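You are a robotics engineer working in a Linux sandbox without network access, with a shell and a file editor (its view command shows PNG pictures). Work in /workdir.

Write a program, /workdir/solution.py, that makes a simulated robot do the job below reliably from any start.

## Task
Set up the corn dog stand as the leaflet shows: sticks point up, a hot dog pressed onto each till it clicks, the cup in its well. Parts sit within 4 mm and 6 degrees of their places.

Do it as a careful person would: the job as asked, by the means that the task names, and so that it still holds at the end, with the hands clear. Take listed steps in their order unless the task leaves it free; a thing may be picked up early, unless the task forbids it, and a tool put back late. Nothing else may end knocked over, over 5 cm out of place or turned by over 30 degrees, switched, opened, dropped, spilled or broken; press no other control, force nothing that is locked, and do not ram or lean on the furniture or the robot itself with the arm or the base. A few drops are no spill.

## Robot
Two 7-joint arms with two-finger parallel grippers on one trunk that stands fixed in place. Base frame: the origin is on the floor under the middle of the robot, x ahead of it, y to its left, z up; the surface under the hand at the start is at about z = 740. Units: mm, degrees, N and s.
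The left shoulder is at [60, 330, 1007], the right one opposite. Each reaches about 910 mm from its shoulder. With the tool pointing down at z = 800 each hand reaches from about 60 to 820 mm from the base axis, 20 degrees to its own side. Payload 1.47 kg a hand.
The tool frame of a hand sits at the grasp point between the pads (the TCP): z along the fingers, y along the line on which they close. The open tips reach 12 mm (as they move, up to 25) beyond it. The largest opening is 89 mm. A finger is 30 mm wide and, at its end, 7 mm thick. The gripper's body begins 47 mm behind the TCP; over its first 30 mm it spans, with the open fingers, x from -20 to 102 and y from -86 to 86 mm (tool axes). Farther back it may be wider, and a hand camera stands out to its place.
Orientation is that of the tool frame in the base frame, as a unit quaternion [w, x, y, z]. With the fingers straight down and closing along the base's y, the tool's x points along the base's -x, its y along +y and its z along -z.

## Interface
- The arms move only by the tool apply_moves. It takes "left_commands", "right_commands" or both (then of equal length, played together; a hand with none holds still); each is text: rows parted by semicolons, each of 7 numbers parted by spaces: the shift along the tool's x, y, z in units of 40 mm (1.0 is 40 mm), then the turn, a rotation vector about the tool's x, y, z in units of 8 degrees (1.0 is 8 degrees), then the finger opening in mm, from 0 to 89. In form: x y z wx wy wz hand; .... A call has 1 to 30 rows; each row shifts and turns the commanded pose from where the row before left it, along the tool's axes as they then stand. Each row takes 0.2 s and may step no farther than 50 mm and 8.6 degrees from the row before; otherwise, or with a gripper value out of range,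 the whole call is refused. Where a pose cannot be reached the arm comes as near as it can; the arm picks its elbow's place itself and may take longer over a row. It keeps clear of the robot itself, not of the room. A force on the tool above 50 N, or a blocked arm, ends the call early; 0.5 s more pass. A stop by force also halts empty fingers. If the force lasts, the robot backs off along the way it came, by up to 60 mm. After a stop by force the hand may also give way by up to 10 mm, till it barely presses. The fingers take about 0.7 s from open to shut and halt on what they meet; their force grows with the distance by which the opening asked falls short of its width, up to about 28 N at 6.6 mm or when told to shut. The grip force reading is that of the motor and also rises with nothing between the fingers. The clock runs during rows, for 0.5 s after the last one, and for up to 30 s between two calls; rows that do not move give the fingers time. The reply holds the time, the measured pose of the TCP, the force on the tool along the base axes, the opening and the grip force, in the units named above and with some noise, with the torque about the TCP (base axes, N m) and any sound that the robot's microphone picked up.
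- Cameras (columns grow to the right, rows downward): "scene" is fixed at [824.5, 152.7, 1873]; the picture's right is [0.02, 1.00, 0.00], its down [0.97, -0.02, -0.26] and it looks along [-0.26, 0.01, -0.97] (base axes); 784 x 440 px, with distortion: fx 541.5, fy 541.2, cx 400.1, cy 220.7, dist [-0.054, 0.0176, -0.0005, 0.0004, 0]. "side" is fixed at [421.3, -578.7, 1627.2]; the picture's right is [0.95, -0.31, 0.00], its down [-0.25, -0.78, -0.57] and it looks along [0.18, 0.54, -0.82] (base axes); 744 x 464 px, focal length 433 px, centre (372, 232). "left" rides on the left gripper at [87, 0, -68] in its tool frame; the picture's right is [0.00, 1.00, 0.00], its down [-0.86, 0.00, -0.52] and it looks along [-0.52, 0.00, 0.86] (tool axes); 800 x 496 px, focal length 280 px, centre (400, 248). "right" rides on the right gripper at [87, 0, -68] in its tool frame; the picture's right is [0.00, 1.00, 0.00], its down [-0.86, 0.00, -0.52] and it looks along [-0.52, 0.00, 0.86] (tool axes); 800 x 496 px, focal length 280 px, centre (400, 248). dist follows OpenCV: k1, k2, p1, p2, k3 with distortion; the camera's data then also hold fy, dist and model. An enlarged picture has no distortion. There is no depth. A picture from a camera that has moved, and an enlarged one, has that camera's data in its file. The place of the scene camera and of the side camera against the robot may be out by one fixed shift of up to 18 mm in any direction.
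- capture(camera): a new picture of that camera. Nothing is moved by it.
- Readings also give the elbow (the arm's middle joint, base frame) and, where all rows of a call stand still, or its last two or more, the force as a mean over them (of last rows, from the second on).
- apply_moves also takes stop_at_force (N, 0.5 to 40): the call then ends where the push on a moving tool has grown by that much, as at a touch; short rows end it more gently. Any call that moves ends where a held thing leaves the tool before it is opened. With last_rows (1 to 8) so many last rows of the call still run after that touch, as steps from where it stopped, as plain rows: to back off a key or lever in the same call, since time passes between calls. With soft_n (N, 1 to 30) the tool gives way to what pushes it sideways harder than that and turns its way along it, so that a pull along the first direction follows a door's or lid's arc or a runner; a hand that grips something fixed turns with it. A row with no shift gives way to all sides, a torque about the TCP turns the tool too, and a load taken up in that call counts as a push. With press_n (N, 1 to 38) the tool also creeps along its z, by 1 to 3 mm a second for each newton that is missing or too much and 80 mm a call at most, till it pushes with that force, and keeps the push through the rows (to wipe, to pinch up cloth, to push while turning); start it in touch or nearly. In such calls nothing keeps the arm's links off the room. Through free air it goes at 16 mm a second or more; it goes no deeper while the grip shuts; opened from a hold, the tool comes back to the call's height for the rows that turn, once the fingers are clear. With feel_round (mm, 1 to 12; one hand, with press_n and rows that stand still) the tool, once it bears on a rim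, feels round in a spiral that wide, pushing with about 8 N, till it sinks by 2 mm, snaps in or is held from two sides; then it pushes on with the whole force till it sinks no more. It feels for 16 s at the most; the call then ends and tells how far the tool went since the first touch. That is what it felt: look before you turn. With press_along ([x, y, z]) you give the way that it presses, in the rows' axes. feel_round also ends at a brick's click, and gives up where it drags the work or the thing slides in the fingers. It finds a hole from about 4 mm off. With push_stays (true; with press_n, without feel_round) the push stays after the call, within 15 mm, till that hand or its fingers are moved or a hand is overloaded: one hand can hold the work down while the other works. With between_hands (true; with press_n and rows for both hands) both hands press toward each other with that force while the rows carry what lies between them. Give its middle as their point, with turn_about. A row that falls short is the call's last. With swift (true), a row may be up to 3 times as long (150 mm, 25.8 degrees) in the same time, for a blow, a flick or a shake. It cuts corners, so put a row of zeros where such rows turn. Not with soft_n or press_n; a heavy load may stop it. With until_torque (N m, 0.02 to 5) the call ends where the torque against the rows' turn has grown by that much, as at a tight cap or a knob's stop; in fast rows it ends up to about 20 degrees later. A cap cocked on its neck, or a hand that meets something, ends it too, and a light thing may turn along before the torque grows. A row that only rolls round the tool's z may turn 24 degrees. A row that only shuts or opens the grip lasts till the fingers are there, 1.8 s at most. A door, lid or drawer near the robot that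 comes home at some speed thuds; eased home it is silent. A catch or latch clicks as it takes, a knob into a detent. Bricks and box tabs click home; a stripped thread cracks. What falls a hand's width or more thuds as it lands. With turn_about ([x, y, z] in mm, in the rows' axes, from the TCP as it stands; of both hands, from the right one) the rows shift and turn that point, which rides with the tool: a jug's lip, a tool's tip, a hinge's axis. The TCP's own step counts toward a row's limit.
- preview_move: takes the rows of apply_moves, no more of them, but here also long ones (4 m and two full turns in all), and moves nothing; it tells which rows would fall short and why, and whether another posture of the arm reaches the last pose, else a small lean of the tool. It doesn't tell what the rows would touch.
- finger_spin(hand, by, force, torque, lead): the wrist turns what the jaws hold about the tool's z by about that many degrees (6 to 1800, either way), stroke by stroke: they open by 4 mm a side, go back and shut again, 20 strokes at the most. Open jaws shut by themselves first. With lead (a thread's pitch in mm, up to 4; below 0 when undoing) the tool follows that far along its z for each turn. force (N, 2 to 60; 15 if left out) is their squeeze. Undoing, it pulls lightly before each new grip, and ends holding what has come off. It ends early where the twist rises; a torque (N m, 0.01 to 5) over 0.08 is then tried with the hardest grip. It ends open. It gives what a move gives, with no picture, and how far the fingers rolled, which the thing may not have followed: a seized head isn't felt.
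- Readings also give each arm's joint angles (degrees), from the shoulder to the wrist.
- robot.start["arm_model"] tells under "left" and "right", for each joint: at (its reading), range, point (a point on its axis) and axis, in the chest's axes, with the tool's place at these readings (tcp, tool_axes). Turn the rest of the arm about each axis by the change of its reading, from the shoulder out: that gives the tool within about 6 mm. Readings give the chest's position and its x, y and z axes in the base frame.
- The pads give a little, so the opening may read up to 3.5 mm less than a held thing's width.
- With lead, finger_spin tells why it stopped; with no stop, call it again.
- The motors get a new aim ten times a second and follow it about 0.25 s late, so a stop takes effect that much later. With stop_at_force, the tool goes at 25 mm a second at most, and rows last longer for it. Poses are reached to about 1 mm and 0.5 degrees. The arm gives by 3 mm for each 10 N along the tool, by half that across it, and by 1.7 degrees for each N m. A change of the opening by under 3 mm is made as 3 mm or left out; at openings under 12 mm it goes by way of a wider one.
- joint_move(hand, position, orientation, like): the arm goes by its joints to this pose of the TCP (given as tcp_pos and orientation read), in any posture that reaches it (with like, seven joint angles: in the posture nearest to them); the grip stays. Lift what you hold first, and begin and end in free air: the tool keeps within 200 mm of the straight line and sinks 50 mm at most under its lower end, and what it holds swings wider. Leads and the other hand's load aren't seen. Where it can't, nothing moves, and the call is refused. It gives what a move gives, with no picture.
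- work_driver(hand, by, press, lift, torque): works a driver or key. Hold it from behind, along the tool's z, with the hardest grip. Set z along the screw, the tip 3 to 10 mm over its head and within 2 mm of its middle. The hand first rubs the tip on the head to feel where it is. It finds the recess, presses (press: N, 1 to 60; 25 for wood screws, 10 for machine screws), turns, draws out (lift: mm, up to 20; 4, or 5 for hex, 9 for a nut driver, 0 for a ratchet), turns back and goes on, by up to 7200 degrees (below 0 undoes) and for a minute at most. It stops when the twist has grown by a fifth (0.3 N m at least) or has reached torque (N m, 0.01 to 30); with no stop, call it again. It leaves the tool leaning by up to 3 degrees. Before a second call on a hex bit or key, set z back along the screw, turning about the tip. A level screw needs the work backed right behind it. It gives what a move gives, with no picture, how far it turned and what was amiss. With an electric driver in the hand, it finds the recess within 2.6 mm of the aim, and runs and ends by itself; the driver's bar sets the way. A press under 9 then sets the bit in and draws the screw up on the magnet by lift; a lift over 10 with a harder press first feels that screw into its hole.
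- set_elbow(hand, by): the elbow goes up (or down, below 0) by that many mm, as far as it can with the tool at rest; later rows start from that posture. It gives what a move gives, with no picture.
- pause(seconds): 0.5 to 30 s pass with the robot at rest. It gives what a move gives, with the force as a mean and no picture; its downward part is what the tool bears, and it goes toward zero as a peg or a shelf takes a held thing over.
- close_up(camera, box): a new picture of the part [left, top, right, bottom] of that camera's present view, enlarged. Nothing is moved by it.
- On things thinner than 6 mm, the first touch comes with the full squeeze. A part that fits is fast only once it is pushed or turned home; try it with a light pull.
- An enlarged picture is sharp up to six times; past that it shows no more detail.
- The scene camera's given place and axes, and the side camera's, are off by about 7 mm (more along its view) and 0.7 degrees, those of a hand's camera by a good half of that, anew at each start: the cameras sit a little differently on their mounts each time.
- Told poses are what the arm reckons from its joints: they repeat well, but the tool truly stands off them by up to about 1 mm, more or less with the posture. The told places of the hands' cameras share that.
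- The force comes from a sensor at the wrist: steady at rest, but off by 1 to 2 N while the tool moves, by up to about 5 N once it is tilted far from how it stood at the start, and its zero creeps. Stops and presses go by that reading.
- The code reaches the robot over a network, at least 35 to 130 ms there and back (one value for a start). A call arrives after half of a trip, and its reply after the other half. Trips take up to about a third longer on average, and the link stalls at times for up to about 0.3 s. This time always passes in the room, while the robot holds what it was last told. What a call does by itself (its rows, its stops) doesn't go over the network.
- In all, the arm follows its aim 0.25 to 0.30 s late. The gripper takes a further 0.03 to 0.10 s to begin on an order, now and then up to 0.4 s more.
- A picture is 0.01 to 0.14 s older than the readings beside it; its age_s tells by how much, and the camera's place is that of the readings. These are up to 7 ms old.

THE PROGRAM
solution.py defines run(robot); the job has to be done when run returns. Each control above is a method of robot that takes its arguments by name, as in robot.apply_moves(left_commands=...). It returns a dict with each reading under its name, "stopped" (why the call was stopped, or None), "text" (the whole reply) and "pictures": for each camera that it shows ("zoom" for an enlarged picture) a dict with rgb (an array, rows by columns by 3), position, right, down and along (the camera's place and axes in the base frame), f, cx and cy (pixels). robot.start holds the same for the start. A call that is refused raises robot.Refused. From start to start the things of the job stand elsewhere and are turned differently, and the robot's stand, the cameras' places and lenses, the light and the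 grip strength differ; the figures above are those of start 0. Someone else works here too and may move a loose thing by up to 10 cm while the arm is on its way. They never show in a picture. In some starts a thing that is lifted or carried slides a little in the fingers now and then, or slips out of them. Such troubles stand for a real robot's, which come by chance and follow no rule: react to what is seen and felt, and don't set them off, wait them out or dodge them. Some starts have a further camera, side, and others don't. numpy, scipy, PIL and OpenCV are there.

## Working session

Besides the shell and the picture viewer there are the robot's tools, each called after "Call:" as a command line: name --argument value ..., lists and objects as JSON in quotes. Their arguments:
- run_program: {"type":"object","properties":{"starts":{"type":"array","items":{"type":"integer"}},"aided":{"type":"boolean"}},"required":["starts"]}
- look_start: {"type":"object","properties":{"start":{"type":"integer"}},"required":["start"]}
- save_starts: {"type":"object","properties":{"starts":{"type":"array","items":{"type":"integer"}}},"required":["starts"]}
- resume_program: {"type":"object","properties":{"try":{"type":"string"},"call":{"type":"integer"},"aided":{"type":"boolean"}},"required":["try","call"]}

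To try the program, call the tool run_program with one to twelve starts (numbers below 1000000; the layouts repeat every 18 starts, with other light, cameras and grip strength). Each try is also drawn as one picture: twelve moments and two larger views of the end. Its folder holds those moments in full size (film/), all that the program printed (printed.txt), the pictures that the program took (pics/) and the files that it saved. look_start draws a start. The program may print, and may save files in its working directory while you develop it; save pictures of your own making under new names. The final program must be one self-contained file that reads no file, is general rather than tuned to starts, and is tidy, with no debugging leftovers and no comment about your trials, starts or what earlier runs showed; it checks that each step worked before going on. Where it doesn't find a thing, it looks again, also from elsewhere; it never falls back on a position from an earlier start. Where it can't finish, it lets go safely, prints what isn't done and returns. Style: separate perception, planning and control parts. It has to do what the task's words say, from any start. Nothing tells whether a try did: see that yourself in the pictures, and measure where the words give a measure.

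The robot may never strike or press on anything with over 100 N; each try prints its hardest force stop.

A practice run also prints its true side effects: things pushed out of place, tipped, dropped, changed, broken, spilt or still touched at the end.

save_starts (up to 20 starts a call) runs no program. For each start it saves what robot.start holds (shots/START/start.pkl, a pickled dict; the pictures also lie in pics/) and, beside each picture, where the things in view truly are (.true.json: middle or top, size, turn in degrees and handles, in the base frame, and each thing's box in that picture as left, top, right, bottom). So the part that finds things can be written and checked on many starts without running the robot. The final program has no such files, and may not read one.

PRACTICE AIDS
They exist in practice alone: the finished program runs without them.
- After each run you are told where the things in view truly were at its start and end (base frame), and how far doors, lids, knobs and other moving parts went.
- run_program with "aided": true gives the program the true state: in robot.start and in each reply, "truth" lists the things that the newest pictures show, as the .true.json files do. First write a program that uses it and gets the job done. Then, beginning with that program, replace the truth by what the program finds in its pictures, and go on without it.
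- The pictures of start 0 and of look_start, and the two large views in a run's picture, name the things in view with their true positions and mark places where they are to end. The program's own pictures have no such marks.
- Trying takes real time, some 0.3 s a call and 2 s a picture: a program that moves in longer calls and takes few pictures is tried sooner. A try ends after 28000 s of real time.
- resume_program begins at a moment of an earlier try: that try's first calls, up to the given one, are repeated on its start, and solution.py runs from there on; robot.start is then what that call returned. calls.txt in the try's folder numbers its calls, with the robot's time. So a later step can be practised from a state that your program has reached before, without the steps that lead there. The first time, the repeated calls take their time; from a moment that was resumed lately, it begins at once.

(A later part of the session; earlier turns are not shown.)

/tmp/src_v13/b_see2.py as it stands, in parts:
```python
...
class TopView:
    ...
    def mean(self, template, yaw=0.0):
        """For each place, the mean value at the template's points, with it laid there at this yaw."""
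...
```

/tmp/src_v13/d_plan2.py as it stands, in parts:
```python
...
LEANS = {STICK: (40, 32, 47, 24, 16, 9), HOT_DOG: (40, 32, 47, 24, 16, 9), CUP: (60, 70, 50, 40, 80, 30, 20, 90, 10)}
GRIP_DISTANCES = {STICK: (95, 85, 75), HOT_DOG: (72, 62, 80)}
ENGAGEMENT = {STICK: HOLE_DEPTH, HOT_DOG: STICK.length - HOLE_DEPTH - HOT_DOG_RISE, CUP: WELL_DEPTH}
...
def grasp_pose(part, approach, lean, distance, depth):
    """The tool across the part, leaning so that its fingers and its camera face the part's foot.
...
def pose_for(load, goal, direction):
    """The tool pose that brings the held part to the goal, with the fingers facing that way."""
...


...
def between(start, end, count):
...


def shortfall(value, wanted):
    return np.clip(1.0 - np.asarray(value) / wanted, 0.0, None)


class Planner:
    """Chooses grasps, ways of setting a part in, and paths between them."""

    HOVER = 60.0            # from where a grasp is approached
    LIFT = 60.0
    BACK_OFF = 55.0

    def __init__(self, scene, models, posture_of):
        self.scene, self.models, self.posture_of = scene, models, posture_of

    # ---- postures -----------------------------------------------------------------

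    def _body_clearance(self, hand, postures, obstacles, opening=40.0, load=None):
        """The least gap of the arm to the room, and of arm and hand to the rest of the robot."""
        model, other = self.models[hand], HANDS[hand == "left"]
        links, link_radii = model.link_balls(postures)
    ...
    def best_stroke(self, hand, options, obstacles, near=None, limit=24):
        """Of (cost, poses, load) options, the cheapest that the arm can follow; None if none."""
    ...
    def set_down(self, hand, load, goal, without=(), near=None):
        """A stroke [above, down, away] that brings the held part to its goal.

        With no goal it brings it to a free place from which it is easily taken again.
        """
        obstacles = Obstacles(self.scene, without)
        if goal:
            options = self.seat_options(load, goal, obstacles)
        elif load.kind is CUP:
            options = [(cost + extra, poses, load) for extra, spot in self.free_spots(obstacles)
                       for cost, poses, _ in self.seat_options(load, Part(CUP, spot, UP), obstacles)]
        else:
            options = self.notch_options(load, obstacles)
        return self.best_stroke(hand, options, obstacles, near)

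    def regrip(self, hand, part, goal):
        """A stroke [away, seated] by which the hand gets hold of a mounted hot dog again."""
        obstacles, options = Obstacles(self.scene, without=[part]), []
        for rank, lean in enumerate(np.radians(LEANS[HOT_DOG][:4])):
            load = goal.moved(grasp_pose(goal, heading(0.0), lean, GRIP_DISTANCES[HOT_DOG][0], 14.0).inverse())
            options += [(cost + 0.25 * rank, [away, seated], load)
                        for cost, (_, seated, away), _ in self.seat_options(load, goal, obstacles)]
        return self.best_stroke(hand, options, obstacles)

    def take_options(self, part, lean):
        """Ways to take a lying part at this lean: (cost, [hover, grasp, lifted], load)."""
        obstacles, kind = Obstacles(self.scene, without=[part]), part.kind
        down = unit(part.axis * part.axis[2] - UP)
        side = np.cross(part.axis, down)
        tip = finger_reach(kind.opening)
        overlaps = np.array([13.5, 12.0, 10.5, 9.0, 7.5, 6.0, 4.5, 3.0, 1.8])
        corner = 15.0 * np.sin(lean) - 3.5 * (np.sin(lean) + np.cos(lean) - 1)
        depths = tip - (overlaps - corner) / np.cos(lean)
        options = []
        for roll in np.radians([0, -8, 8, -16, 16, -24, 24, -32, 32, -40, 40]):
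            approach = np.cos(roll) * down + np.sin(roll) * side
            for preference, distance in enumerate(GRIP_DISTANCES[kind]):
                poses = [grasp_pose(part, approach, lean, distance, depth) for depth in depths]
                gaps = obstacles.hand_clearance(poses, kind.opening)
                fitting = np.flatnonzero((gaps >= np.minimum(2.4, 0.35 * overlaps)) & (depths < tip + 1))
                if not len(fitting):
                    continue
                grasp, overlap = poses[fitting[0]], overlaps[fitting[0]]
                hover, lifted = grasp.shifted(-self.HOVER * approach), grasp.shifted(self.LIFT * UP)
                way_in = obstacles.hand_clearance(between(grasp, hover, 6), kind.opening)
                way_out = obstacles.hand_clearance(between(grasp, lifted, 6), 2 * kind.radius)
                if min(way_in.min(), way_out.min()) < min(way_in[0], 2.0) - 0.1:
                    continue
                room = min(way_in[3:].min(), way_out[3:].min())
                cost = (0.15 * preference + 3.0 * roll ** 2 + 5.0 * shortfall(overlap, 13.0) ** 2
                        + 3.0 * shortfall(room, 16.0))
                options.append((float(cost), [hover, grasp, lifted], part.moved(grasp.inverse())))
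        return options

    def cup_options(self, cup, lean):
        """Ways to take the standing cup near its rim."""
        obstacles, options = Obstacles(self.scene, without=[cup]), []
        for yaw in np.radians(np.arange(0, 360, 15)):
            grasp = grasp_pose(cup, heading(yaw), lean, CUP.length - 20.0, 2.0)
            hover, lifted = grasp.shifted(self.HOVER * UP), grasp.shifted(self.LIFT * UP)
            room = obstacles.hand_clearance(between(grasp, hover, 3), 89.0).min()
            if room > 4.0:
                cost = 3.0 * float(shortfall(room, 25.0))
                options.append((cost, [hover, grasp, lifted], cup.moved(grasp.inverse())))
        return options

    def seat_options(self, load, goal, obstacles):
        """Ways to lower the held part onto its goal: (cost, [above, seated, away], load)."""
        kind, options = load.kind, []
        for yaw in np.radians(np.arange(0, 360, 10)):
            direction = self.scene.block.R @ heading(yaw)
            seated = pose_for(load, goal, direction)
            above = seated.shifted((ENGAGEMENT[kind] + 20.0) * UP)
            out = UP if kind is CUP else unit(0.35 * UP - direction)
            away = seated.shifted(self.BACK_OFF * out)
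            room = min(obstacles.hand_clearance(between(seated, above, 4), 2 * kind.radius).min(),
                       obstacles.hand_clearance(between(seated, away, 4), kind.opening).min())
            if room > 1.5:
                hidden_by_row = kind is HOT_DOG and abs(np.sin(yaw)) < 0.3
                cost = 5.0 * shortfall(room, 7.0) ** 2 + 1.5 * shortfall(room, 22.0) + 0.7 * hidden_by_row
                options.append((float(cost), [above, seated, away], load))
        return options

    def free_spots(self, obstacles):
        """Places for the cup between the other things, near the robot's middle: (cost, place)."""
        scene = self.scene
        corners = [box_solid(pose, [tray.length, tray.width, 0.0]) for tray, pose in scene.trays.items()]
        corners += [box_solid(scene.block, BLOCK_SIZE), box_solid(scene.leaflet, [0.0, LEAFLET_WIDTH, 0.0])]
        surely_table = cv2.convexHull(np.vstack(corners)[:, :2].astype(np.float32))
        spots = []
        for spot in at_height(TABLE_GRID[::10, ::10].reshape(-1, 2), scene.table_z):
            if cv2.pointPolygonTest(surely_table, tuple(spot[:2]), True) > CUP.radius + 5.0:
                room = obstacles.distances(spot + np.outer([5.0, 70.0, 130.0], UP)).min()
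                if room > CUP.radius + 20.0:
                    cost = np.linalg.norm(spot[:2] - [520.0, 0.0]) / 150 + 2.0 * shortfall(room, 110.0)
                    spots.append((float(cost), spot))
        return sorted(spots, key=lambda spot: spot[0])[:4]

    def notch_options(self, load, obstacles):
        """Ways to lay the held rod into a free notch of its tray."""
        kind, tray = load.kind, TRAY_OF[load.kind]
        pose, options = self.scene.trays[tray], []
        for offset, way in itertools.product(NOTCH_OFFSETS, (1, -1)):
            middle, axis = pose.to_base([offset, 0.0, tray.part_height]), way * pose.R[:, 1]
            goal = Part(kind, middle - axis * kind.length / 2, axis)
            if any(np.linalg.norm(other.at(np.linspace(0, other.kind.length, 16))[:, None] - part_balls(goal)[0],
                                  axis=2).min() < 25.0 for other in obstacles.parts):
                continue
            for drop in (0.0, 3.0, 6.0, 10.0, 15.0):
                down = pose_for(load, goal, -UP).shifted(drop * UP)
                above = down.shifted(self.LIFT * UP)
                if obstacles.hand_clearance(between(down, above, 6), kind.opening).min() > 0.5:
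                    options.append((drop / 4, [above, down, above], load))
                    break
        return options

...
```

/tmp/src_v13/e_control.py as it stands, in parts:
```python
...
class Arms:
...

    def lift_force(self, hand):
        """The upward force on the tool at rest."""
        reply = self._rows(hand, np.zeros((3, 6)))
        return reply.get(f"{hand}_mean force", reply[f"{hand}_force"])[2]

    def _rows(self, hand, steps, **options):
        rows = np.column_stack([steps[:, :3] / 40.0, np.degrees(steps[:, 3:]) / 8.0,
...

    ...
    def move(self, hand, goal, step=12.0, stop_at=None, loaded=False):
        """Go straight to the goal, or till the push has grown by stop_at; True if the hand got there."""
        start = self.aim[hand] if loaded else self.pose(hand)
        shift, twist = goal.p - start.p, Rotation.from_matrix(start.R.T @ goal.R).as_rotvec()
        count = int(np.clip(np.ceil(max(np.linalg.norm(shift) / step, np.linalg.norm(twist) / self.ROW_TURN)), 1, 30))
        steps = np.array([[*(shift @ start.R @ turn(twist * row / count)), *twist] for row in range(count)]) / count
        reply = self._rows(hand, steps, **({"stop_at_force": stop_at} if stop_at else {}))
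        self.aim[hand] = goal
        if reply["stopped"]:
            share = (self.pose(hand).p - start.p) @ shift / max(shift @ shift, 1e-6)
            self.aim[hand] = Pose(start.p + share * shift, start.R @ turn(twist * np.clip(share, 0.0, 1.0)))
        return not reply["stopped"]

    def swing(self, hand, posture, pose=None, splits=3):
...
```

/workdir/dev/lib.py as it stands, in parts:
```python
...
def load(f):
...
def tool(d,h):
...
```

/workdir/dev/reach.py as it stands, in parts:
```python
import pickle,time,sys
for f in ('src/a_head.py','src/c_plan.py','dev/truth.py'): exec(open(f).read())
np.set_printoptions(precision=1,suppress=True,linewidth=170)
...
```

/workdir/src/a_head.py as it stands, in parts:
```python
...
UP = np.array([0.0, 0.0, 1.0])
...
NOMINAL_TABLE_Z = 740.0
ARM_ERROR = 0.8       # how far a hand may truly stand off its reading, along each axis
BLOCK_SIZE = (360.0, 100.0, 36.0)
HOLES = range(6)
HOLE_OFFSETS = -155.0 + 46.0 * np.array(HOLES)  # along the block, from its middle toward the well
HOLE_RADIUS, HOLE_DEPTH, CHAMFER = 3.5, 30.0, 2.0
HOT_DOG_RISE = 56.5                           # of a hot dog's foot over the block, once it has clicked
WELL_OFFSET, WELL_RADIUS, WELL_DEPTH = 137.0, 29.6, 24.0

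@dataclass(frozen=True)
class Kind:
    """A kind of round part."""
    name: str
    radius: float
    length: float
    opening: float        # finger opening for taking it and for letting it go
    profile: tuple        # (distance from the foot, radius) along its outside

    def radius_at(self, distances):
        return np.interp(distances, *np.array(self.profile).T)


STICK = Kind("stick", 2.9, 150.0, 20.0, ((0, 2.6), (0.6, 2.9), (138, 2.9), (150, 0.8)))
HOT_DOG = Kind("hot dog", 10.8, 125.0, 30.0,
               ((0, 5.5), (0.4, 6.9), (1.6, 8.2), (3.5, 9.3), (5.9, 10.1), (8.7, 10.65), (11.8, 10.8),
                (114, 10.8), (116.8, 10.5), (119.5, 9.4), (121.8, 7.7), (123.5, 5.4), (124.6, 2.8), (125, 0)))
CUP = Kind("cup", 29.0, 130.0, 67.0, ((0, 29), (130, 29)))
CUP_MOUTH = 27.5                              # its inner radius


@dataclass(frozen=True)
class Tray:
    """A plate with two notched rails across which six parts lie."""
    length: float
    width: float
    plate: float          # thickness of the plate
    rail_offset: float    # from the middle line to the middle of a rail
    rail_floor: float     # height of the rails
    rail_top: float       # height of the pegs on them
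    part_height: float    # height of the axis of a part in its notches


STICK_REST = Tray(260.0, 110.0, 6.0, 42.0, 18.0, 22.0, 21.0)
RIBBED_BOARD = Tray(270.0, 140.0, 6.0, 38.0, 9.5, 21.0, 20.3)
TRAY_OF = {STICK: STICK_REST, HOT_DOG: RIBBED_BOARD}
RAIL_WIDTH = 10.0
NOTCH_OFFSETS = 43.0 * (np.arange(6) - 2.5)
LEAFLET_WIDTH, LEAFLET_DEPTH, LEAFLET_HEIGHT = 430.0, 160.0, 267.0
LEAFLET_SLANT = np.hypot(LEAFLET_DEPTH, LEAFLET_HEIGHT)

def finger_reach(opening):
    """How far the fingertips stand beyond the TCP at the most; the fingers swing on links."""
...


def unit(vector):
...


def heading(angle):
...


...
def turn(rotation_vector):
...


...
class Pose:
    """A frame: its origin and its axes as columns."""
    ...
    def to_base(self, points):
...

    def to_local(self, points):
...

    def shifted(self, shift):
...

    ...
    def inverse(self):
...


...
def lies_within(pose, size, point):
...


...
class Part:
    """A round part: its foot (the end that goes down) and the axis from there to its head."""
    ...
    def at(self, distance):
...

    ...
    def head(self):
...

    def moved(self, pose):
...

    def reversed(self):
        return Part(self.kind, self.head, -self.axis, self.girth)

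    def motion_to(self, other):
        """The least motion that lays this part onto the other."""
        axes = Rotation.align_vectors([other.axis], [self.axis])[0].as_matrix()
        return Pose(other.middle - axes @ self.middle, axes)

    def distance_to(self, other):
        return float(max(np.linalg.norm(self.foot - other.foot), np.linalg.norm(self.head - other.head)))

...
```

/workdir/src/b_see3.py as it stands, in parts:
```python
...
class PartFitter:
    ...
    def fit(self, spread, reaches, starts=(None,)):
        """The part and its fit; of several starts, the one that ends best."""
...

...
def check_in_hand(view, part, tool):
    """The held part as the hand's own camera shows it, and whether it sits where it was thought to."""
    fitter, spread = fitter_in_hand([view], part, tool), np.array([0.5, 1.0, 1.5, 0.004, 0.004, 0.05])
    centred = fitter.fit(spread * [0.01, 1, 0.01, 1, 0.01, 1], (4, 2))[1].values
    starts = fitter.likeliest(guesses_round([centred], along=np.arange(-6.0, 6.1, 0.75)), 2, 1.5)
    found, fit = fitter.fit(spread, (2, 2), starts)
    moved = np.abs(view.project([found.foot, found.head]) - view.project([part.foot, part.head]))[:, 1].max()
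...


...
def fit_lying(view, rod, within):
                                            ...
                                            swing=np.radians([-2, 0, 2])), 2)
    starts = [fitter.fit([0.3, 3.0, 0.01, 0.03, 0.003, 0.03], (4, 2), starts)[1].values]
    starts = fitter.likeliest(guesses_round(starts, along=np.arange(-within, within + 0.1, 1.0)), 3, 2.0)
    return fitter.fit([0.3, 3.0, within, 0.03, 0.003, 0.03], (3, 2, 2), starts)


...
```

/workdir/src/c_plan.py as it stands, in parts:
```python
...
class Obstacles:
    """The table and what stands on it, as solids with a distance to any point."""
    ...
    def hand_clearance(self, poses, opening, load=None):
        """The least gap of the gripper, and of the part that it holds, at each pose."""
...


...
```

```bash
cd /workdir && grep -n "CHOOSE hot" runs/013_start2/printed.txt | head -2; awk 'NR>=1' runs/013_start2/printed.txt | sed -n "$(grep -n 'CHOOSE hot' runs/013_start2/printed.txt | head -1 | cut -d: -f1),+48p" | cut -c1-170
```

```text
396:== CHOOSE hot dog right [ 368.7 -350.3  761.7] direct True cost 0.8 lean 40 foot [47.5  0.  59.7] (10.9s)
474:== CHOOSE hot dog right [ 367.2 -348.6  760.3] direct True cost 0.5 lean 40 foot [47.5  0.  61.7] (0.8s)
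== CHOOSE hot dog right [ 368.7 -350.3  761.7] direct True cost 0.8 lean 40 foot [47.5  0.  59.7] (10.9s)
  258  402.1 fingers<take           r [ 341.4 -620.9 1071.9] F [0.13, -0.39, -0.31] w 29.5 0.1  
  259  404.5 J take<fetch           r [ 558.1 -705.6 1014.3] F [-0.7, 0.3, -0.7] w 29.5 0.0  
  260  406.7 J take<fetch           r [ 367.9 -362.3  837.1] F [0.1, -0.8, 0.0] w 29.5 0.1  
  261    0.0 PIC 071_take right
        . measure_lying hot dog mid [ 367.6 -351.9  761.6] ax [ -2. -57.   0.] g0.99 err [-0.4 -1.9  1.6] tilt 90 56/74 11/11 4/11 v[-0.   1.   1.6  0.   0.   0.3] 
  262  407.8 take<fetch             r [ 367.6 -364.1  837.4] F [0.3, -1.0, -0.1] w 29.5 0.0  
  263  410.8 take<fetch             r [ 367.5 -363.3  775.7] F [0.5, -0.7, -0.2] w 29.5 0.0  
  264  412.1 fingers<take           r [ 367.5 -363.4  776.2] F [0.19, -0.73, 0.13] w 20.4 25.2  
  265    0.0 PIC 072_take right
        . check_in_hand hot dog mid [ 367.7 -351.1  761.6] ax [ -2. -57.   0.] g0.93 err [-0.3 -1.1  1.6] tilt 90 | True 46/56 9/11 1/4 v[ 0.1  0.1 -0.8 -0.1 -0.  -6. ] 
  266  414.1 take<fetch             r [ 366.6 -363.5  836.8] F [0.0, -0.8, -0.4] w 20.4 24.8  
  267  416.3 J bring_above<set_in   r [ 513.5 -268.7  942.9] F [0.4, 0.3, -0.4] w 20.4 25.3  
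  268  418.5 J bring_above<set_in   r [599.8 -95.1 991.1] F [0.1, -0.5, -0.3] w 20.4 25.0  
  269    0.0 PIC 073_bring_above right
        . check_in_hand hot dog mid [607.3 -82.5 978.9] ax [ 0.  0. 57.] g0.92 err [ 0.3 -1.5  0.9] tilt 0 | True 53/61 11/11 1/5 v[ 0.  -0.2  0.2  0.1  0.  -0.8] 
        . measure_standing None 34/36 0/0 6/11 v[0.  0.1 0.  0.  0.6 0.9] 
Setback: the stick isn't seen where it stood.
  REFUSED it found no way there; nothing moved
  270  421.5 J put_aside<empty_hands r [ 636.9  -71.7 1072.9] F [-0.2, -0.4, -0.6] w 20.4 24.4  
  REFUSED it found no way there; nothing moved
  271  423.0 J put_aside<empty_hands r [ 641.7  -85.5 1077.5] F [-0.6, -0.2, -2.2] w 20.4 24.7  
  272  424.5 J put_aside<empty_hands r [ 631.2 -114.2 1052.7] F [-0.2, -0.2, -0.9] w 20.4 24.8  
  273  426.5 J put_aside<empty_hands r [ 552.9 -211.9  945.9] F [-0.7, -0.2, -0.6] w 20.4 25.1  
  274  427.9 J put_aside<empty_hands r [ 476.2 -274.5  887.1] F [-0.7, -0.2, -0.2] w 20.4 24.6  
  275  429.3 J put_aside<empty_hands r [ 374.5 -337.7  841.1] F [-0.4, -0.7, -0.4] w 20.4 24.8  
  276  432.0 put_aside<empty_hands  r [ 374.3 -335.8  788.7] F [-0.3, -0.7, -1.0] w 20.4 24.9  
  277  433.4 put_aside<empty_hands  r [ 373.9 -336.5  784.8] F [-0.5, 0.0, -1.1] w 20.4 24.9 STOP 4  
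  278  434.7 fingers<let_go         r [ 373.6 -336.3  784.6] F [-0.44, -0.6, -0.5] w 29.5 0.0  
  279  436.3 let_go<put_aside       r [ 374.3 -336.4  841.2] F [-0.3, -0.7, -0.2] w 29.5 0.1  
  280  438.8 J park<overviews       r [ 340.9 -621.3 1072.3] F [-0.1, -0.9, 0.2] w 29.5 0.1  
  281    0.0 PIC 074_overviews scene
        . find_leaflet [742.   8. 740.] 6.0  
        . find_block [529.8 -84.2 776. ] 1.0  
        . find_tray [532. 244. 740.] 0.0  
        . find_tray [ 474. -352.  740.] 0.0  
  282  443.1 J examine_block<examine r [ 514.5  -17.2 1011.1] F [-0.2, -0.5, -0.4] w 29.5 0.0  
  283  445.4 fingers<examine_block  r [ 513.9  -15.7 1011.2] F [-0.25, -0.65, -0.37] w 88.3 0.0  
  284    0.0 PIC 075_examine_block right
        . find_block [531.1 -84.7 776. ] 0.6  
        . measure_block [531.1 -84.7 776. ] 0.6 | 1.00  
  285  447.5 J rods_on_tray<examine_rods r [ 502.2 -265.7  869.9] F [-0.6, -0.7, -0.6] w 88.3 0.1  
  286    0.0 PIC 076_rods_on_tray right
        . find_tray [ 480. -350.  740.] 177.0  
        . measure_tray [ 476.3 -352.8  739.9] -1.8  
        . measure_lying hot dog mid [ 498.  -351.7  760.3] ax [ 2. 57.  0.] g0.99 err [1.  1.3 0.3] tilt 90 73/74 11/11 8/11 v[-0.  -0.1 -2.3  0.3  0.  -0.8] 
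        . foot_evidence 0.00  
  287  451.4 J with_foot_first<rods_on_tray r [ 533.5 -455.7  872.8] F [-0.1, -0.7, 0.3] w 88.3 0.0  
  288    0.0 PIC 077_with_foot_first right
```

```bash
cd /workdir && awk 'NR>=474 && NR<=530' runs/013_start2/printed.txt | cut -c1-150; grep -h "press_on" runs/013_start*/printed.txt | grep -i "click\|snap" | cut -c1-200
```

```text
== CHOOSE hot dog right [ 367.2 -348.6  760.3] direct True cost 0.5 lean 40 foot [47.5  0.  61.7] (0.8s)
  293  459.0 fingers<take           r [ 405.  -453.2  872.7] F [0.35, -0.77, -0.15] w 30.4 0.0  
  294  461.1 J take<fetch           r [ 367.2 -335.4  836.8] F [-0.6, -0.4, -0.8] w 30.4 0.0  
  295    0.0 PIC 080_take right
        . measure_lying hot dog mid [ 369.4 -348.7  760.3] ax [ 2. 57.  0.] g0.99 err [ 0.4  0.3 -0.7] tilt 90 69/74 11/11 10/11 v[-0.1  2.2  0.   0.2
  296  462.2 take<fetch             r [ 370.6 -334.9  837.2] F [-0.3, -0.7, -0.3] w 30.4 0.1  
  297  465.2 take<fetch             r [ 369.5 -335.2  777.1] F [-0.7, -0.6, -0.1] w 30.4 0.0  
  298  466.4 fingers<take           r [ 369.5 -335.2  777.2] F [-0.68, -0.67, 0.09] w 20.4 25.0  
  299    0.0 PIC 081_take right
        . check_in_hand hot dog mid [ 369.4 -348.9  760.1] ax [ 2. 57.  0.] g0.93 err [ 0.4  0.1 -0.9] tilt 90 | True 51/62 11/11 7/8 v[ 0.2  0.1 -0.2
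  300  468.3 take<fetch             r [ 369.9 -335.1  837.5] F [-0.2, -0.5, -0.8] w 20.4 25.1  
  301  470.3 J bring_above<set_in   r [ 451.8 -169.6  888.3] F [0.1, -0.5, -0.5] w 20.4 24.7  
  302  472.6 J bring_above<set_in   r [ 592.8 -160.3 1043.5] F [0.2, -0.8, -0.2] w 20.4 25.1  
  303  474.6 J bring_above<set_in   r [ 603.3 -100.9  991.8] F [0.8, -0.5, 0.0] w 20.4 25.0  
  304    0.0 PIC 082_bring_above right
        . check_in_hand hot dog mid [606.3 -84.1 978.6] ax [-0.  0. 57.] g0.93 err [ 0.3 -0.1  0.6] tilt 0 | True 45/58 6/11 5/7 v[-0.   0.2  0.5 -0. 
        . measure_standing stick mid [606.9 -81.5 821. ] ax [ 1.  2. 57.] g1.01 err [0.9 1.5 0. ] tilt 0 28/38 0/0 10/11 v[ 0.1 -0.   0.1  0.4  2.2  0
  305  476.0 press_on<set_in        r [604.2 -95.5 979.9] F [0.5, -0.7, 0.0] w 20.4 24.5  
  306  477.2 lift_force<press_on    r [604.2 -95.5 979.8] F [0.54, -0.71, -0.06] w 20.4 25.2  
  307  478.7 press_on<set_in        r [604.6 -95.2 972.3] F [0.7, -0.8, 0.8] w 20.4 24.9 STOP 4  
  308  479.8 press_on<set_in        r [605.2 -95.2 991.1] F [0.4, -0.9, -0.2] w 20.4 24.9  
  309  480.9 J bring_above<set_in   r [ 603.6 -101.3  991.4] F [0.6, -1.0, 0.3] w 20.4 25.1  
  310    0.0 PIC 083_bring_above right
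        . check_in_hand hot dog mid [606.4 -84.5 978.2] ax [ 0.  0. 57.] g0.92 err [0.4 0.5 0.2] tilt 0 | True 48/58 6/11 5/7 v[-0.1  0.1 -0.   0.  -0
  311  484.2 J measure_load<set_in  l [ 564.2  248.6 1063.2] F [-0.3, 0.1, -0.1] w 20.0 0.0  
  312  486.4 J measure_load<set_in  l [520.4  24.7 998.1] F [-0.5, 0.3, -0.2] w 20.0 0.0  
  313  488.0 fingers<measure_load   l [520.5  24.7 998.3] F [-0.46, 0.28, -0.24] w 88.8 0.0  
  314    0.0 PIC 084_measure_load left
  315  491.2 J park<measure_load    l [ 563.5  248.4 1063.5] F [-0.3, 0.1, -0.1] w 88.8 0.1  
  316  493.5 J park<measure_load    l [ 340.9  620.7 1072.2] F [0.1, -0.1, -0.3] w 88.8 0.0  
        . measure_in_hand hot dog mid [606.7 -84.7 976.6] ax [ 0.  0. 57.] g0.96 err [ 0.7 -0.7 -0.4] tilt 0 95/99 15/22 19/20 v[-0.1 -0.3 -1.6 -0.1  
        . measure_standing stick mid [606.5 -81.6 821.1] ax [ 0.  2. 57.] g1.01 err [0.5 1.4 0.1] tilt 0 35/38 0/0 11/11 v[0.1 0.  0.1 0.1 2.1 1.3] 
  317  495.6 press_on<set_in        r [603.5 -94.6 980.9] F [0.2, -0.5, -0.3] w 20.4 24.7  
  318  496.8 lift_force<press_on    r [603.4 -94.6 981.1] F [0.28, -0.41, -0.28] w 20.4 25.0  
  319  498.4 press_on<set_in        r [603.5 -94.3 972.3] F [0.3, -0.6, 1.1] w 20.4 25.0 STOP 5  
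  320  499.6 press_on<set_in        r [603.5 -94.7 993.8] F [0.1, -0.7, 0.0] w 20.4 24.9  
  321  500.7 J bring_above<set_in   r [ 602.9 -100.2  993. ] F [0.4, -0.4, -0.1] w 20.4 24.7  
  322    0.0 PIC 085_bring_above right
        . check_in_hand hot dog mid [606.  -84.2 979.3] ax [ 0.  0. 57.] g0.96 err [ 1.  -0.2  0.3] tilt 0 | False 46/56 8/11 5/7 v[ 0.1  0.3  1.5 -0.
  323  504.0 J measure_load<set_in  l [ 563.1  248.  1061.9] F [-0.3, 0.2, -0.1] w 88.8 0.0  
  324  506.2 J measure_load<set_in  l [520.7  24.6 997.9] F [-0.6, 0.2, 0.0] w 88.8 0.1  
  325    0.0 PIC 086_measure_load left
  326  509.3 J park<measure_load    l [ 563.9  248.2 1063.4] F [-0.6, 0.2, -0.3] w 88.8 0.0  
  327  511.6 J park<measure_load    l [ 340.6  620.3 1071.8] F [0.3, -0.1, -0.3] w 88.8 0.0  
        . measure_in_hand hot dog mid [606.2 -83.2 978.3] ax [ 0.  0. 57.] g0.97 err [ 1.2 -0.2 -0.7] tilt 0 92/100 17/22 18/22 v[1.2 0.3 0.4 0.  0.2 
        . measure_standing stick mid [606.6 -81.6 821. ] ax [ 1.  2. 57.] g1.01 err [0.6 2.4 0. ] tilt 0 28/38 0/0 11/11 v[0.1 0.1 0.1 0.2 2.1 0.6] 
  328  513.8 press_on<set_in        r [603.5 -94.7 981.9] F [0.6, -0.5, -0.4] w 20.4 25.0  
  329  515.1 lift_force<press_on    r [603.7 -95.3 981.6] F [0.58, -0.64, -0.36] w 20.4 25.2  
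  330  516.7 press_on<set_in        r [604.3 -95.8 972.3] F [0.2, -0.2, 1.2] w 20.4 24.6 STOP 5  
  331  517.8 press_on<set_in        r [603.7 -95.6 993. ] F [0.3, -0.2, -0.4] w 20.4 24.5  
Setback: the hot dog doesn't go in.
  332  519.3 J put_aside<empty_hands r [ 592.8 -156.5 1152.9] F [0.0, -0.4, -0.7] w 20.4 24.8  
  333  520.7 J put_aside<empty_hands r [ 479.1 -175.4  920.8] F [-0.1, 0.2, 0.0] w 20.4 24.4  
  334  522.2 J put_aside<empty_hands r [ 368.2 -334.2  837.1] F [-0.8, -0.2, -0.3] w 20.4 24.6  
  335  524.9 put_aside<empty_hands  r [ 369.3 -335.2  785.3] F [-0.3, -0.4, -0.3] w 20.4 24.9  
  336  526.9 put_aside<empty_hands  r [ 368.5 -334.   777.1] F [-0.4, 0.0, 0.1] w 20.4 24.7 STOP 5  
  337  528.1 fingers<let_go         r [ 368.5 -334.   777.1] F [-0.51, -0.16, -0.22] w 29.5 0.1  
  273  397.5 press_on<set_in        r [664.6 173.8 916.3] F [-0.8, 1.4, 0.9] w 20.4 27.8 STOP 12 snap
  302  438.3 press_on<set_in        r [682.8 134.8 918.8] F [-1.1, -0.8, 19.6] w 20.4 28.4  snap
  329  476.1 press_on<set_in        r [695.2  84.1 914.7] F [0.1, 2.1, 1.1] w 20.4 27.3 STOP 12 snap
  493  740.6 press_on<set_in        r [712.1  48.6 907.5] F [-0.3, -0.1, 0.5] w 20.0 28.0 STOP 12 snap
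  524  790.9 press_on<set_in        r [722.9   1.  914.8] F [-0.9, 1.1, 0.6] w 20.4 28.3 STOP 12 snap
  556  841.8 press_on<set_in        r [737.  -49.4 916. ] F [-1.1, 2.6, 1.1] w 20.0 27.8 STOP 12 snap
  377  592.5 press_on<set_in        r [602.9 -97.7 909.2] F [0.0, -0.6, 2.5] w 20.9 25.3 STOP 10 snap
  408  638.2 press_on<set_in        r [547.1 -74.1 915.5] F [-0.8, -0.2, 1.8] w 20.4 24.9 STOP 9  snap
  440  683.7 press_on<set_in        r [506.  -96.6 915.3] F [0.5, 0.7, 2.9] w 20.4 25.1 STOP 8  snap
  466  719.5 press_on<set_in        r [454.2 -73.8 916. ] F [-0.3, 0.0, 2.6] w 20.4 24.4 STOP 7  snap
  495  757.5 press_on<set_in        r [415.6 -75.7 908.1] F [-2.0, -0.7, 0.4] w 21.1 25.1 STOP 9  snap
  558  861.2 press_on<set_in        r [366.4 -73.1 919. ] F [-0.9, -0.3, 1.4] w 20.4 25.2 STOP 7  snap
```

```bash
cd /workdir && grep -h -B5 -A9 "snap" runs/013_start1/printed.txt | grep -v "^        \." | cut -c1-150 | head -48; grep -h -B2 -A1 "snap" runs/013_start2/printed.txt | grep -v "^        \." | cut -c1-150; grep -n "snap\|grown" runs/013_start1/calls.txt | head -3
```

```text
  268  387.1 press_on<set_in        r [663.8 174.2 987.2] F [-0.6, 2.0, -1.5] w 20.4 28.2  
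  269  388.4 lift_force<press_on    r [663.7 174.2 987.6] F [-0.26, 1.57, -1.62] w 20.4 27.8  
  270  390.2 press_on<set_in        r [663.8 173.1 963.2] F [-0.1, 1.4, -1.7] w 20.4 28.0  
  271  392.2 press_on<set_in        r [662.5 171.6 927.7] F [0.1, 1.6, -1.4] w 20.4 27.8  
  272  394.1 press_on<set_in        r [661.2 172.6 918. ] F [0.6, 1.1, 0.4] w 20.4 28.5 STOP 5  
  273  397.5 press_on<set_in        r [664.6 173.8 916.3] F [-0.8, 1.4, 0.9] w 20.4 27.8 STOP 12 snap
  274    0.0 PIC 063_leave_upright right
  275  398.4 leave_upright<press_on r [668.4 175.8 916.2] F [-1.6, 0.5, 1.3] w 20.4 27.8  
  276  399.7 lift_force<leave_upright r [668.6 175.9 916.3] F [-1.29, 0.53, 0.66] w 20.4 28.2  
  277  400.5 leave_upright<press_on r [668.8 176.  916.5] F [-1.2, 0.6, -1.0] w 20.4 27.7  
  278  401.8 lift_force<leave_upright r [669.1 176.2 917.1] F [-1.3, 0.47, -1.48] w 20.4 28.2  
  279  402.8 fingers<leave_upright  r [668.3 176.4 917.9] F [-0.8, 0.94, -1.4] w 21.1 8.8  
  280  404.4 fingers<leave_upright  r [668.6 176.6 917.7] F [-0.27, 1.48, -0.91] w 21.5 2.4  
  281  405.4 fingers<leave_upright  r [668.6 176.5 917.7] F [-0.33, 1.55, -0.8] w 24.4 0.1  
--
  297  428.3 press_on<set_in        r [677.9 133.  990.6] F [-0.1, 1.3, -1.0] w 20.4 27.7  
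  298  429.5 lift_force<press_on    r [677.9 132.9 990.5] F [-0.33, 1.28, -0.93] w 20.4 27.8  
  299  431.4 press_on<set_in        r [678.7 132.6 967. ] F [-0.1, 1.2, -0.9] w 20.4 27.9  
  300  433.6 press_on<set_in        r [679.9 133.3 930.7] F [-0.8, 1.0, -0.9] w 20.4 27.7  
  301  435.3 press_on<set_in        r [680.1 133.1 921.3] F [-0.6, 0.9, 0.6] w 20.4 28.4 STOP 5  
  302  438.3 press_on<set_in        r [682.8 134.8 918.8] F [-1.1, -0.8, 19.6] w 20.4 28.4  snap
  303    0.0 PIC 068_leave_upright right
  304  439.5 leave_upright<press_on r [680.5 132.8 919.9] F [1.3, 1.4, -0.4] w 20.4 27.3  
  305  440.7 lift_force<leave_upright r [680.5 132.8 919.9] F [1.04, 1.3, -0.4] w 20.4 28.0  
  306  442.3 fingers<leave_upright  r [679.7 132.9 919.7] F [0.34, 1.16, -0.27] w 21.1 8.0  
  307  443.9 fingers<leave_upright  r [679.6 132.8 919.5] F [0.08, 1.05, -0.75] w 21.5 0.5  
  308  444.9 fingers<leave_upright  r [679.6 132.8 919.5] F [0.02, 1.01, -0.82] w 24.4 0.0  
  309  446.2 fingers<let_go         r [679.6 132.7 919.5] F [0.01, 1.0, -0.85] w 29.6 0.0  
  310  447.8 let_go<leave_upright   r [628.1 125.7 937.5] F [0.4, 0.8, -0.3] w 29.6 0.0  
--
  324  466.1 press_on<set_in        r [695.7  83.2 986.8] F [-0.6, 1.6, -1.2] w 20.4 27.9  
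  325  467.4 lift_force<press_on    r [695.7  83.2 987. ] F [-0.6, 1.71, -1.27] w 20.4 27.8  
  326  469.4 press_on<set_in        r [694.9  84.3 961.6] F [-0.6, 2.3, -1.4] w 20.4 28.0  
  327  471.4 press_on<set_in        r [693.1  83.  927.6] F [-0.5, 1.9, -1.5] w 20.4 27.6  
  328  473.2 press_on<set_in        r [693.5  83.  916.3] F [0.0, 2.2, -0.2] w 20.4 27.9 STOP 5  
  329  476.1 press_on<set_in        r [695.2  84.1 914.7] F [0.1, 2.1, 1.1] w 20.4 27.3 STOP 12 snap
  330    0.0 PIC 073_leave_upright right
  331  477.1 leave_upright<press_on r [694.   82.2 914.9] F [0.2, 2.8, 0.1] w 20.4 28.1  
  332  478.4 lift_force<leave_upright r [694.1  82.2 915. ] F [0.08, 2.75, 0.05] w 20.4 27.5  
  333  479.2 leave_upright<press_on r [694.2  82.3 915.1] F [-0.2, 2.7, -1.7] w 20.4 27.8  
  334  480.5 lift_force<leave_upright r [694.4  82.5 916. ] F [-0.1, 2.51, -1.67] w 20.4 27.9  
  335  481.5 fingers<leave_upright  r [694.4  82.5 915.8] F [-0.36, 2.18, -1.45] w 21.1 7.9  
  336  483.1 fingers<leave_upright  r [694.3  82.5 915.5] F [-0.4, 2.14, -0.79] w 21.5 1.9  
  337  484.1 fingers<leave_upright  r [694.2  82.6 915.4] F [-0.34, 2.19, -0.84] w 24.4 0.1  
--
  488  730.2 press_on<set_in        r [705.7  46.7 979.5] F [0.0, 0.8, -0.4] w 19.6 28.1  
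  489  731.5 lift_force<press_on    r [705.6  46.9 980. ] F [-0.06, 0.94, -0.74] w 19.6 28.1  
  490  733.3 press_on<set_in        r [705.6  46.8 955.7] F [-0.3, 0.8, -1.0] w 19.6 28.1  
  375  588.2 press_on<set_in        r [600.9 -98.6 921. ] F [0.5, -0.2, -0.3] w 20.4 24.4  
  376  589.9 press_on<set_in        r [600.7 -98.  911.1] F [0.0, -0.4, 1.0] w 20.4 25.5 STOP 5  
  377  592.5 press_on<set_in        r [602.9 -97.7 909.2] F [0.0, -0.6, 2.5] w 20.9 25.3 STOP 10 snap
  378    0.0 PIC 100_leave_upright right
--
  406  634.0 press_on<set_in        r [544.6 -74.7 926.6] F [-0.4, 0.1, -0.2] w 20.4 25.1  
  407  635.8 press_on<set_in        r [546.1 -74.4 917.1] F [-0.8, 0.0, 1.4] w 20.4 24.3 STOP 5  
  408  638.2 press_on<set_in        r [547.1 -74.1 915.5] F [-0.8, -0.2, 1.8] w 20.4 24.9 STOP 9  snap
  409    0.0 PIC 105_leave_upright right
--
  438  679.8 press_on<set_in        r [504.8 -97.7 927.3] F [0.0, -0.4, -0.5] w 20.4 25.2  
  439  681.4 press_on<set_in        r [505.6 -97.8 916.5] F [-0.1, -0.2, 1.6] w 20.4 25.2 STOP 5  
  440  683.7 press_on<set_in        r [506.  -96.6 915.3] F [0.5, 0.7, 2.9] w 20.4 25.1 STOP 8  snap
  441    0.0 PIC 110_leave_upright right
--
  464  716.0 press_on<set_in        r [453.5 -74.8 927.9] F [0.0, 0.7, -0.6] w 20.4 25.0  
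  465  717.5 press_on<set_in        r [453.9 -73.9 917.5] F [-0.6, 0.0, 1.1] w 20.4 25.4 STOP 5  
  466  719.5 press_on<set_in        r [454.2 -73.8 916. ] F [-0.3, 0.0, 2.6] w 20.4 24.4 STOP 7  snap
  467    0.0 PIC 115_leave_upright right
--
  493  753.7 press_on<set_in        r [414.2 -75.9 920.5] F [-1.8, -1.0, 0.8] w 20.4 25.1  
  494  755.0 press_on<set_in        r [414.9 -77.4 914.1] F [-1.2, -0.3, -1.4] w 20.4 24.5 STOP 4  
  495  757.5 press_on<set_in        r [415.6 -75.7 908.1] F [-2.0, -0.7, 0.4] w 21.1 25.1 STOP 9  snap
  496    0.0 PIC 120_leave_upright right
--
  556  857.6 press_on<set_in        r [366.4 -73.6 931.3] F [-1.0, -0.1, -0.5] w 20.4 24.6  
  557  859.2 press_on<set_in        r [365.9 -74.4 920.4] F [-0.5, -0.3, 1.7] w 20.4 24.7 STOP 5  
  558  861.2 press_on<set_in        r [366.4 -73.1 919. ] F [-0.9, -0.3, 1.4] w 20.4 25.2 STOP 7  snap
  559    0.0 PIC 133_leave_upright right
```

```bash
cd /workdir && python - <<'EOF'
import re
def sub(path, old, new, count=1):
    s=open(path).read()
    assert old in s, (path, old[:60])
    open(path,'w').write(s.replace(old,new,count))

A='src/a_head.py'
sub(A,'''CUP_MOUTH = 27.5                              # its inner radius
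''','''CUP_MOUTH = 27.5                              # its inner radius
PLACES = {STICK: HOLES, HOT_DOG: HOLES, CUP: range(1)}      # the numbers of each kind's places in the stand
''')
s=open(A).read()
i=s.index('@dataclass\nclass Scene:')
s=s[:i]+'''@dataclass
class Scene:
    """What is known of the table."""
    table_z: float = NOMINAL_TABLE_Z
    block: Pose = None                             # middle of the top face, x toward the well
    trays: dict = field(default_factory=dict)      # Tray -> Pose on the table, x along the rails
    leaflet: Pose = None                           # middle of its front foot, x toward its back
    loose: list = field(default_factory=list)      # the parts that lie or stand about
    stand: dict = field(default_factory=dict)      # (kind, number of a place) -> the part that stands there
    doubt: float = 0.0                             # how far off all of these places may be

    def goal(self, kind, number):
        """Where a part is to end."""
        offset = WELL_OFFSET if kind is CUP else HOLE_OFFSETS[number]
        height = {STICK: -HOLE_DEPTH, HOT_DOG: HOT_DOG_RISE, CUP: -WELL_DEPTH}[kind]
        return Part(kind, self.block.to_base([offset, 0.0, height]), UP)

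    def vacant(self, kind):
        return [number for number in PLACES[kind] if (kind, number) not in self.stand]

    def loose_of(self, kind):
        return [part for part in self.loose if part.kind is kind]

    def set_loose(self, kind, parts):
        self.loose = [part for part in self.loose if part.kind is not kind] + parts

    def parts(self):
        return [*self.loose, *self.stand.values()]

    def on_block(self, point):
        return lies_within(self.block, BLOCK_SIZE[:2], point)

    def tray_under(self, point):
        for tray, pose in self.trays.items():
            if lies_within(pose, (tray.length, tray.width), point):
                return tray
        return None

    def resting_height(self, kind, point):
        """How high the axis of a part is likely to be that lies at this place."""
        tray = self.tray_under(point)
        if tray and tray is TRAY_OF.get(kind):
            return self.table_z + tray.part_height
        return self.table_z + kind.radius + (tray.rail_top if tray else BLOCK_SIZE[2] * self.on_block(point))

    def in_notch(self, part):
        if part.kind not in TRAY_OF:
            return False
        ends = self.trays[TRAY_OF[part.kind]].to_local([part.foot, part.head])
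        return abs(ends[:, 1].mean()) < 30.0 and np.abs(ends[:, :1] - NOTCH_OFFSETS).max(0).min() < 9.0

    def move_block(self, pose):
        """Note that the block, with all that stands in it, is at this pose."""
        self.stand = {place: part.moved(pose @ self.block.inverse()) for place, part in self.stand.items()}
        self.block = pose

    def move_tray(self, tray, pose):
        """Note that the tray, with all that lies on it, is at this pose."""
        if tray in self.trays:
            motion = pose @ self.trays[tray].inverse()
            self.loose = [part.moved(motion) if self.tray_under(part.middle) is tray else part
                          for part in self.loose]
        self.trays[tray] = pose
'''
open(A,'w').write(s)
sub(A,'''    def reversed(self):
        return Part(self.kind, self.head, -self.axis, self.girth)
''','''    def reversed(self):
        return Part(self.kind, self.head, -self.axis, self.girth)

    def gripped(self, tool):
        """The part as the closing fingers leave it: midway between the pads and along them."""
        distance, across = (tool.p - self.foot) @ self.axis, tool.R[:, 1]
        grip = self.at(distance) - across * ((self.at(distance) - tool.p) @ across)
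        axis = unit(self.axis - across * (self.axis @ across))
        return Part(self.kind, grip - distance * axis, axis, 0.94 if self.kind is HOT_DOG else 1.0)
''')

B='src/b_see3.py'
sub(B,'''np.array([0.5, 1.0, 1.5, 0.004, 0.004, 0.05])''','''np.array([0.5, 0.5, 1.5, 0.004, 0.004, 0.04])''')
sub(B,'''[0.3, 3.0, 0.01, 0.03, 0.003, 0.03], (4, 2), starts)''','''[0.3, 3.0, 0.01, 0.03, 0.003, 0.03], (4, 2), starts)''')
sub(B,'''fitter.fit([0.3, 3.0, within, 0.03, 0.003, 0.03], (3, 2, 2), starts)''','''fitter.fit([ARM_ERROR, 3.0, within, 0.03, 0.003, 0.03], (3, 2, 2), starts)''')

D='src/d_plan2.py'
sub(D,'''    BACK_OFF = 55.0
''','''    BACK_OFF = 55.0
    STEP_BACK = 90.0        # from over a stick's point to where the hand's camera sees the block
''')
sub(D,'''        """A stroke [above, down, away] that brings the held part to its goal.
''','''        """A stroke [near, above, down, away] that brings the held part to its goal.
''')
s=open(D).read()
i=s.index('    def regrip('); j=s.index('    def take_options(')
s=s[:i]+'''    def regrip(self, hand, part):
        """A stroke [away, grasp] by which the hand gets hold of a mounted hot dog again."""
        obstacles, options = Obstacles(self.scene, without=[part]), []
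        for rank, lean in enumerate(np.radians(LEANS[HOT_DOG][:4])):
            for direction in self._directions():
                grasp = grasp_pose(part, direction, lean, GRIP_DISTANCES[HOT_DOG][0], 14.0)
                away = grasp.shifted(self.BACK_OFF * unit(0.35 * UP - direction))
                room = obstacles.hand_clearance(between(grasp, away, 4), HOT_DOG.opening).min()
                if room > 1.5:
                    options.append((0.25 * rank + cramped(room), [away, grasp], part.moved(grasp.inverse())))
        return self.best_stroke(hand, options, obstacles)

    def top_press(self, hand, part):
        """A stroke [near, above, touch] by which the shut fingertips' lower edge comes down on a part's head."""
        obstacles, options = Obstacles(self.scene, without=[part]), []
        for lean, direction in itertools.product(np.radians([75, 60, 45]), self._directions()):
            axes = grasp_pose(part, direction, lean, 0.0, 0.0).R
            touch = Pose(part.head - axes @ [13.0, 0.0, finger_reach(0.0)], axes)
            above = touch.shifted(20.0 * UP)
            near = above.shifted(-self.STEP_BACK * np.cos(lean) * direction)
            room = obstacles.hand_clearance([near, above, touch.shifted(-6.0 * UP)], 0.0).min()
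            if room > 1.5:
                options.append((np.cos(lean) + cramped(room), [near, above, touch], None))
        return self.best_stroke(hand, options, obstacles)

    def _directions(self):
        """Level ways for the fingers to face."""
        return [self.scene.block.R @ heading(yaw) for yaw in np.radians(np.arange(0, 360, 10))]

'''+s[j:]
i=s.index('    def seat_options('); j=s.index('    def free_spots(')
s=s[:i]+'''    def seat_options(self, load, goal, obstacles):
        """Ways to lower the held part onto its goal: (cost, [near, above, seated, away], load)."""
        kind, block, options = load.kind, self.scene.block, []
        for direction in self._directions():
            seated = pose_for(load, goal, direction)
            near = above = seated.shifted((ENGAGEMENT[kind] + 20.0) * UP)
            away = seated.shifted(self.BACK_OFF * (UP if kind is CUP else unit(0.35 * UP - direction)))
            room = min(obstacles.hand_clearance(between(seated, above, 4), 2 * kind.radius).min(),
                       obstacles.hand_clearance(between(seated, away, 4), kind.opening).min())
            hidden_by_row = kind is HOT_DOG and abs(direction @ block.R[:, 1]) < 0.3
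            if kind is HOT_DOG and room > 1.5:
                aside = np.cross(UP, direction)
                near = above.shifted(30.0 * np.sign(aside @ (block.p - goal.foot)) * aside - self.STEP_BACK * direction)
                room = min(room, obstacles.hand_clearance(between(near, above, 5), 2 * kind.radius, load).min())
            if room > 1.5:
                options.append((cramped(room) + 0.7 * hidden_by_row, [near, above, seated, away], load))
        return options

'''+s[j:]
s=s.replace("options.append((drop / 4, [above, down, above], load))","options.append((drop / 4, [above, above, down, above], load))")
s=s.replace('''    return np.clip(1.0 - np.asarray(value) / wanted, 0.0, None)
''','''    return max(1.0 - float(value) / wanted, 0.0)


def cramped(room):
    """The cost of working with so little room round the hand."""
    return 5.0 * shortfall(room, 7.0) ** 2 + 1.5 * shortfall(room, 22.0)
''')
s=s.replace("cost = 3.0 * float(shortfall(room, 25.0))\n                options.append((cost, [hover","options.append((3.0 * shortfall(room, 25.0), [hover")
open(D,'w').write(s)

E='src/e_control.py'
sub(E,'''        self.aim[hand] = goal
        if reply["stopped"]:
            share = (self.pose(hand).p - start.p) @ shift / max(shift @ shift, 1e-6)
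            self.aim[hand] = Pose(start.p + share * shift, start.R @ turn(twist * np.clip(share, 0.0, 1.0)))
        return not reply["stopped"]
''','''        self.aim[hand] = self.pose(hand) if reply["stopped"] else goal
        return not reply["stopped"]

    def move_to_height(self, hand, z, **options):
        """Go straight up or down from where the hand is aimed."""
        return self.move(hand, self.aim[hand].shifted((z - self.aim[hand].p[2]) * UP), loaded=True, **options)
''')
sub(E,'''    def lift_force(self, hand):
        """The upward force on the tool at rest."""
        reply = self._rows(hand, np.zeros((3, 6)))
        return reply.get(f"{hand}_mean force", reply[f"{hand}_force"])[2]

''','')
EOF
grep -n "scene.cup\|\.sticks\|\.hot_dogs\|cup_is_in\|\.hole(\|\.well(" src/*.py | grep -v "f_job\|g_job2"; grep -n "cost = 3.0\|3.0 \* shortfall(room, 25" src/d_plan2.py
```

```text
239:                options.append((3.0 * shortfall(room, 25.0), [hover, grasp, lifted], cup.moved(grasp.inverse())))
```

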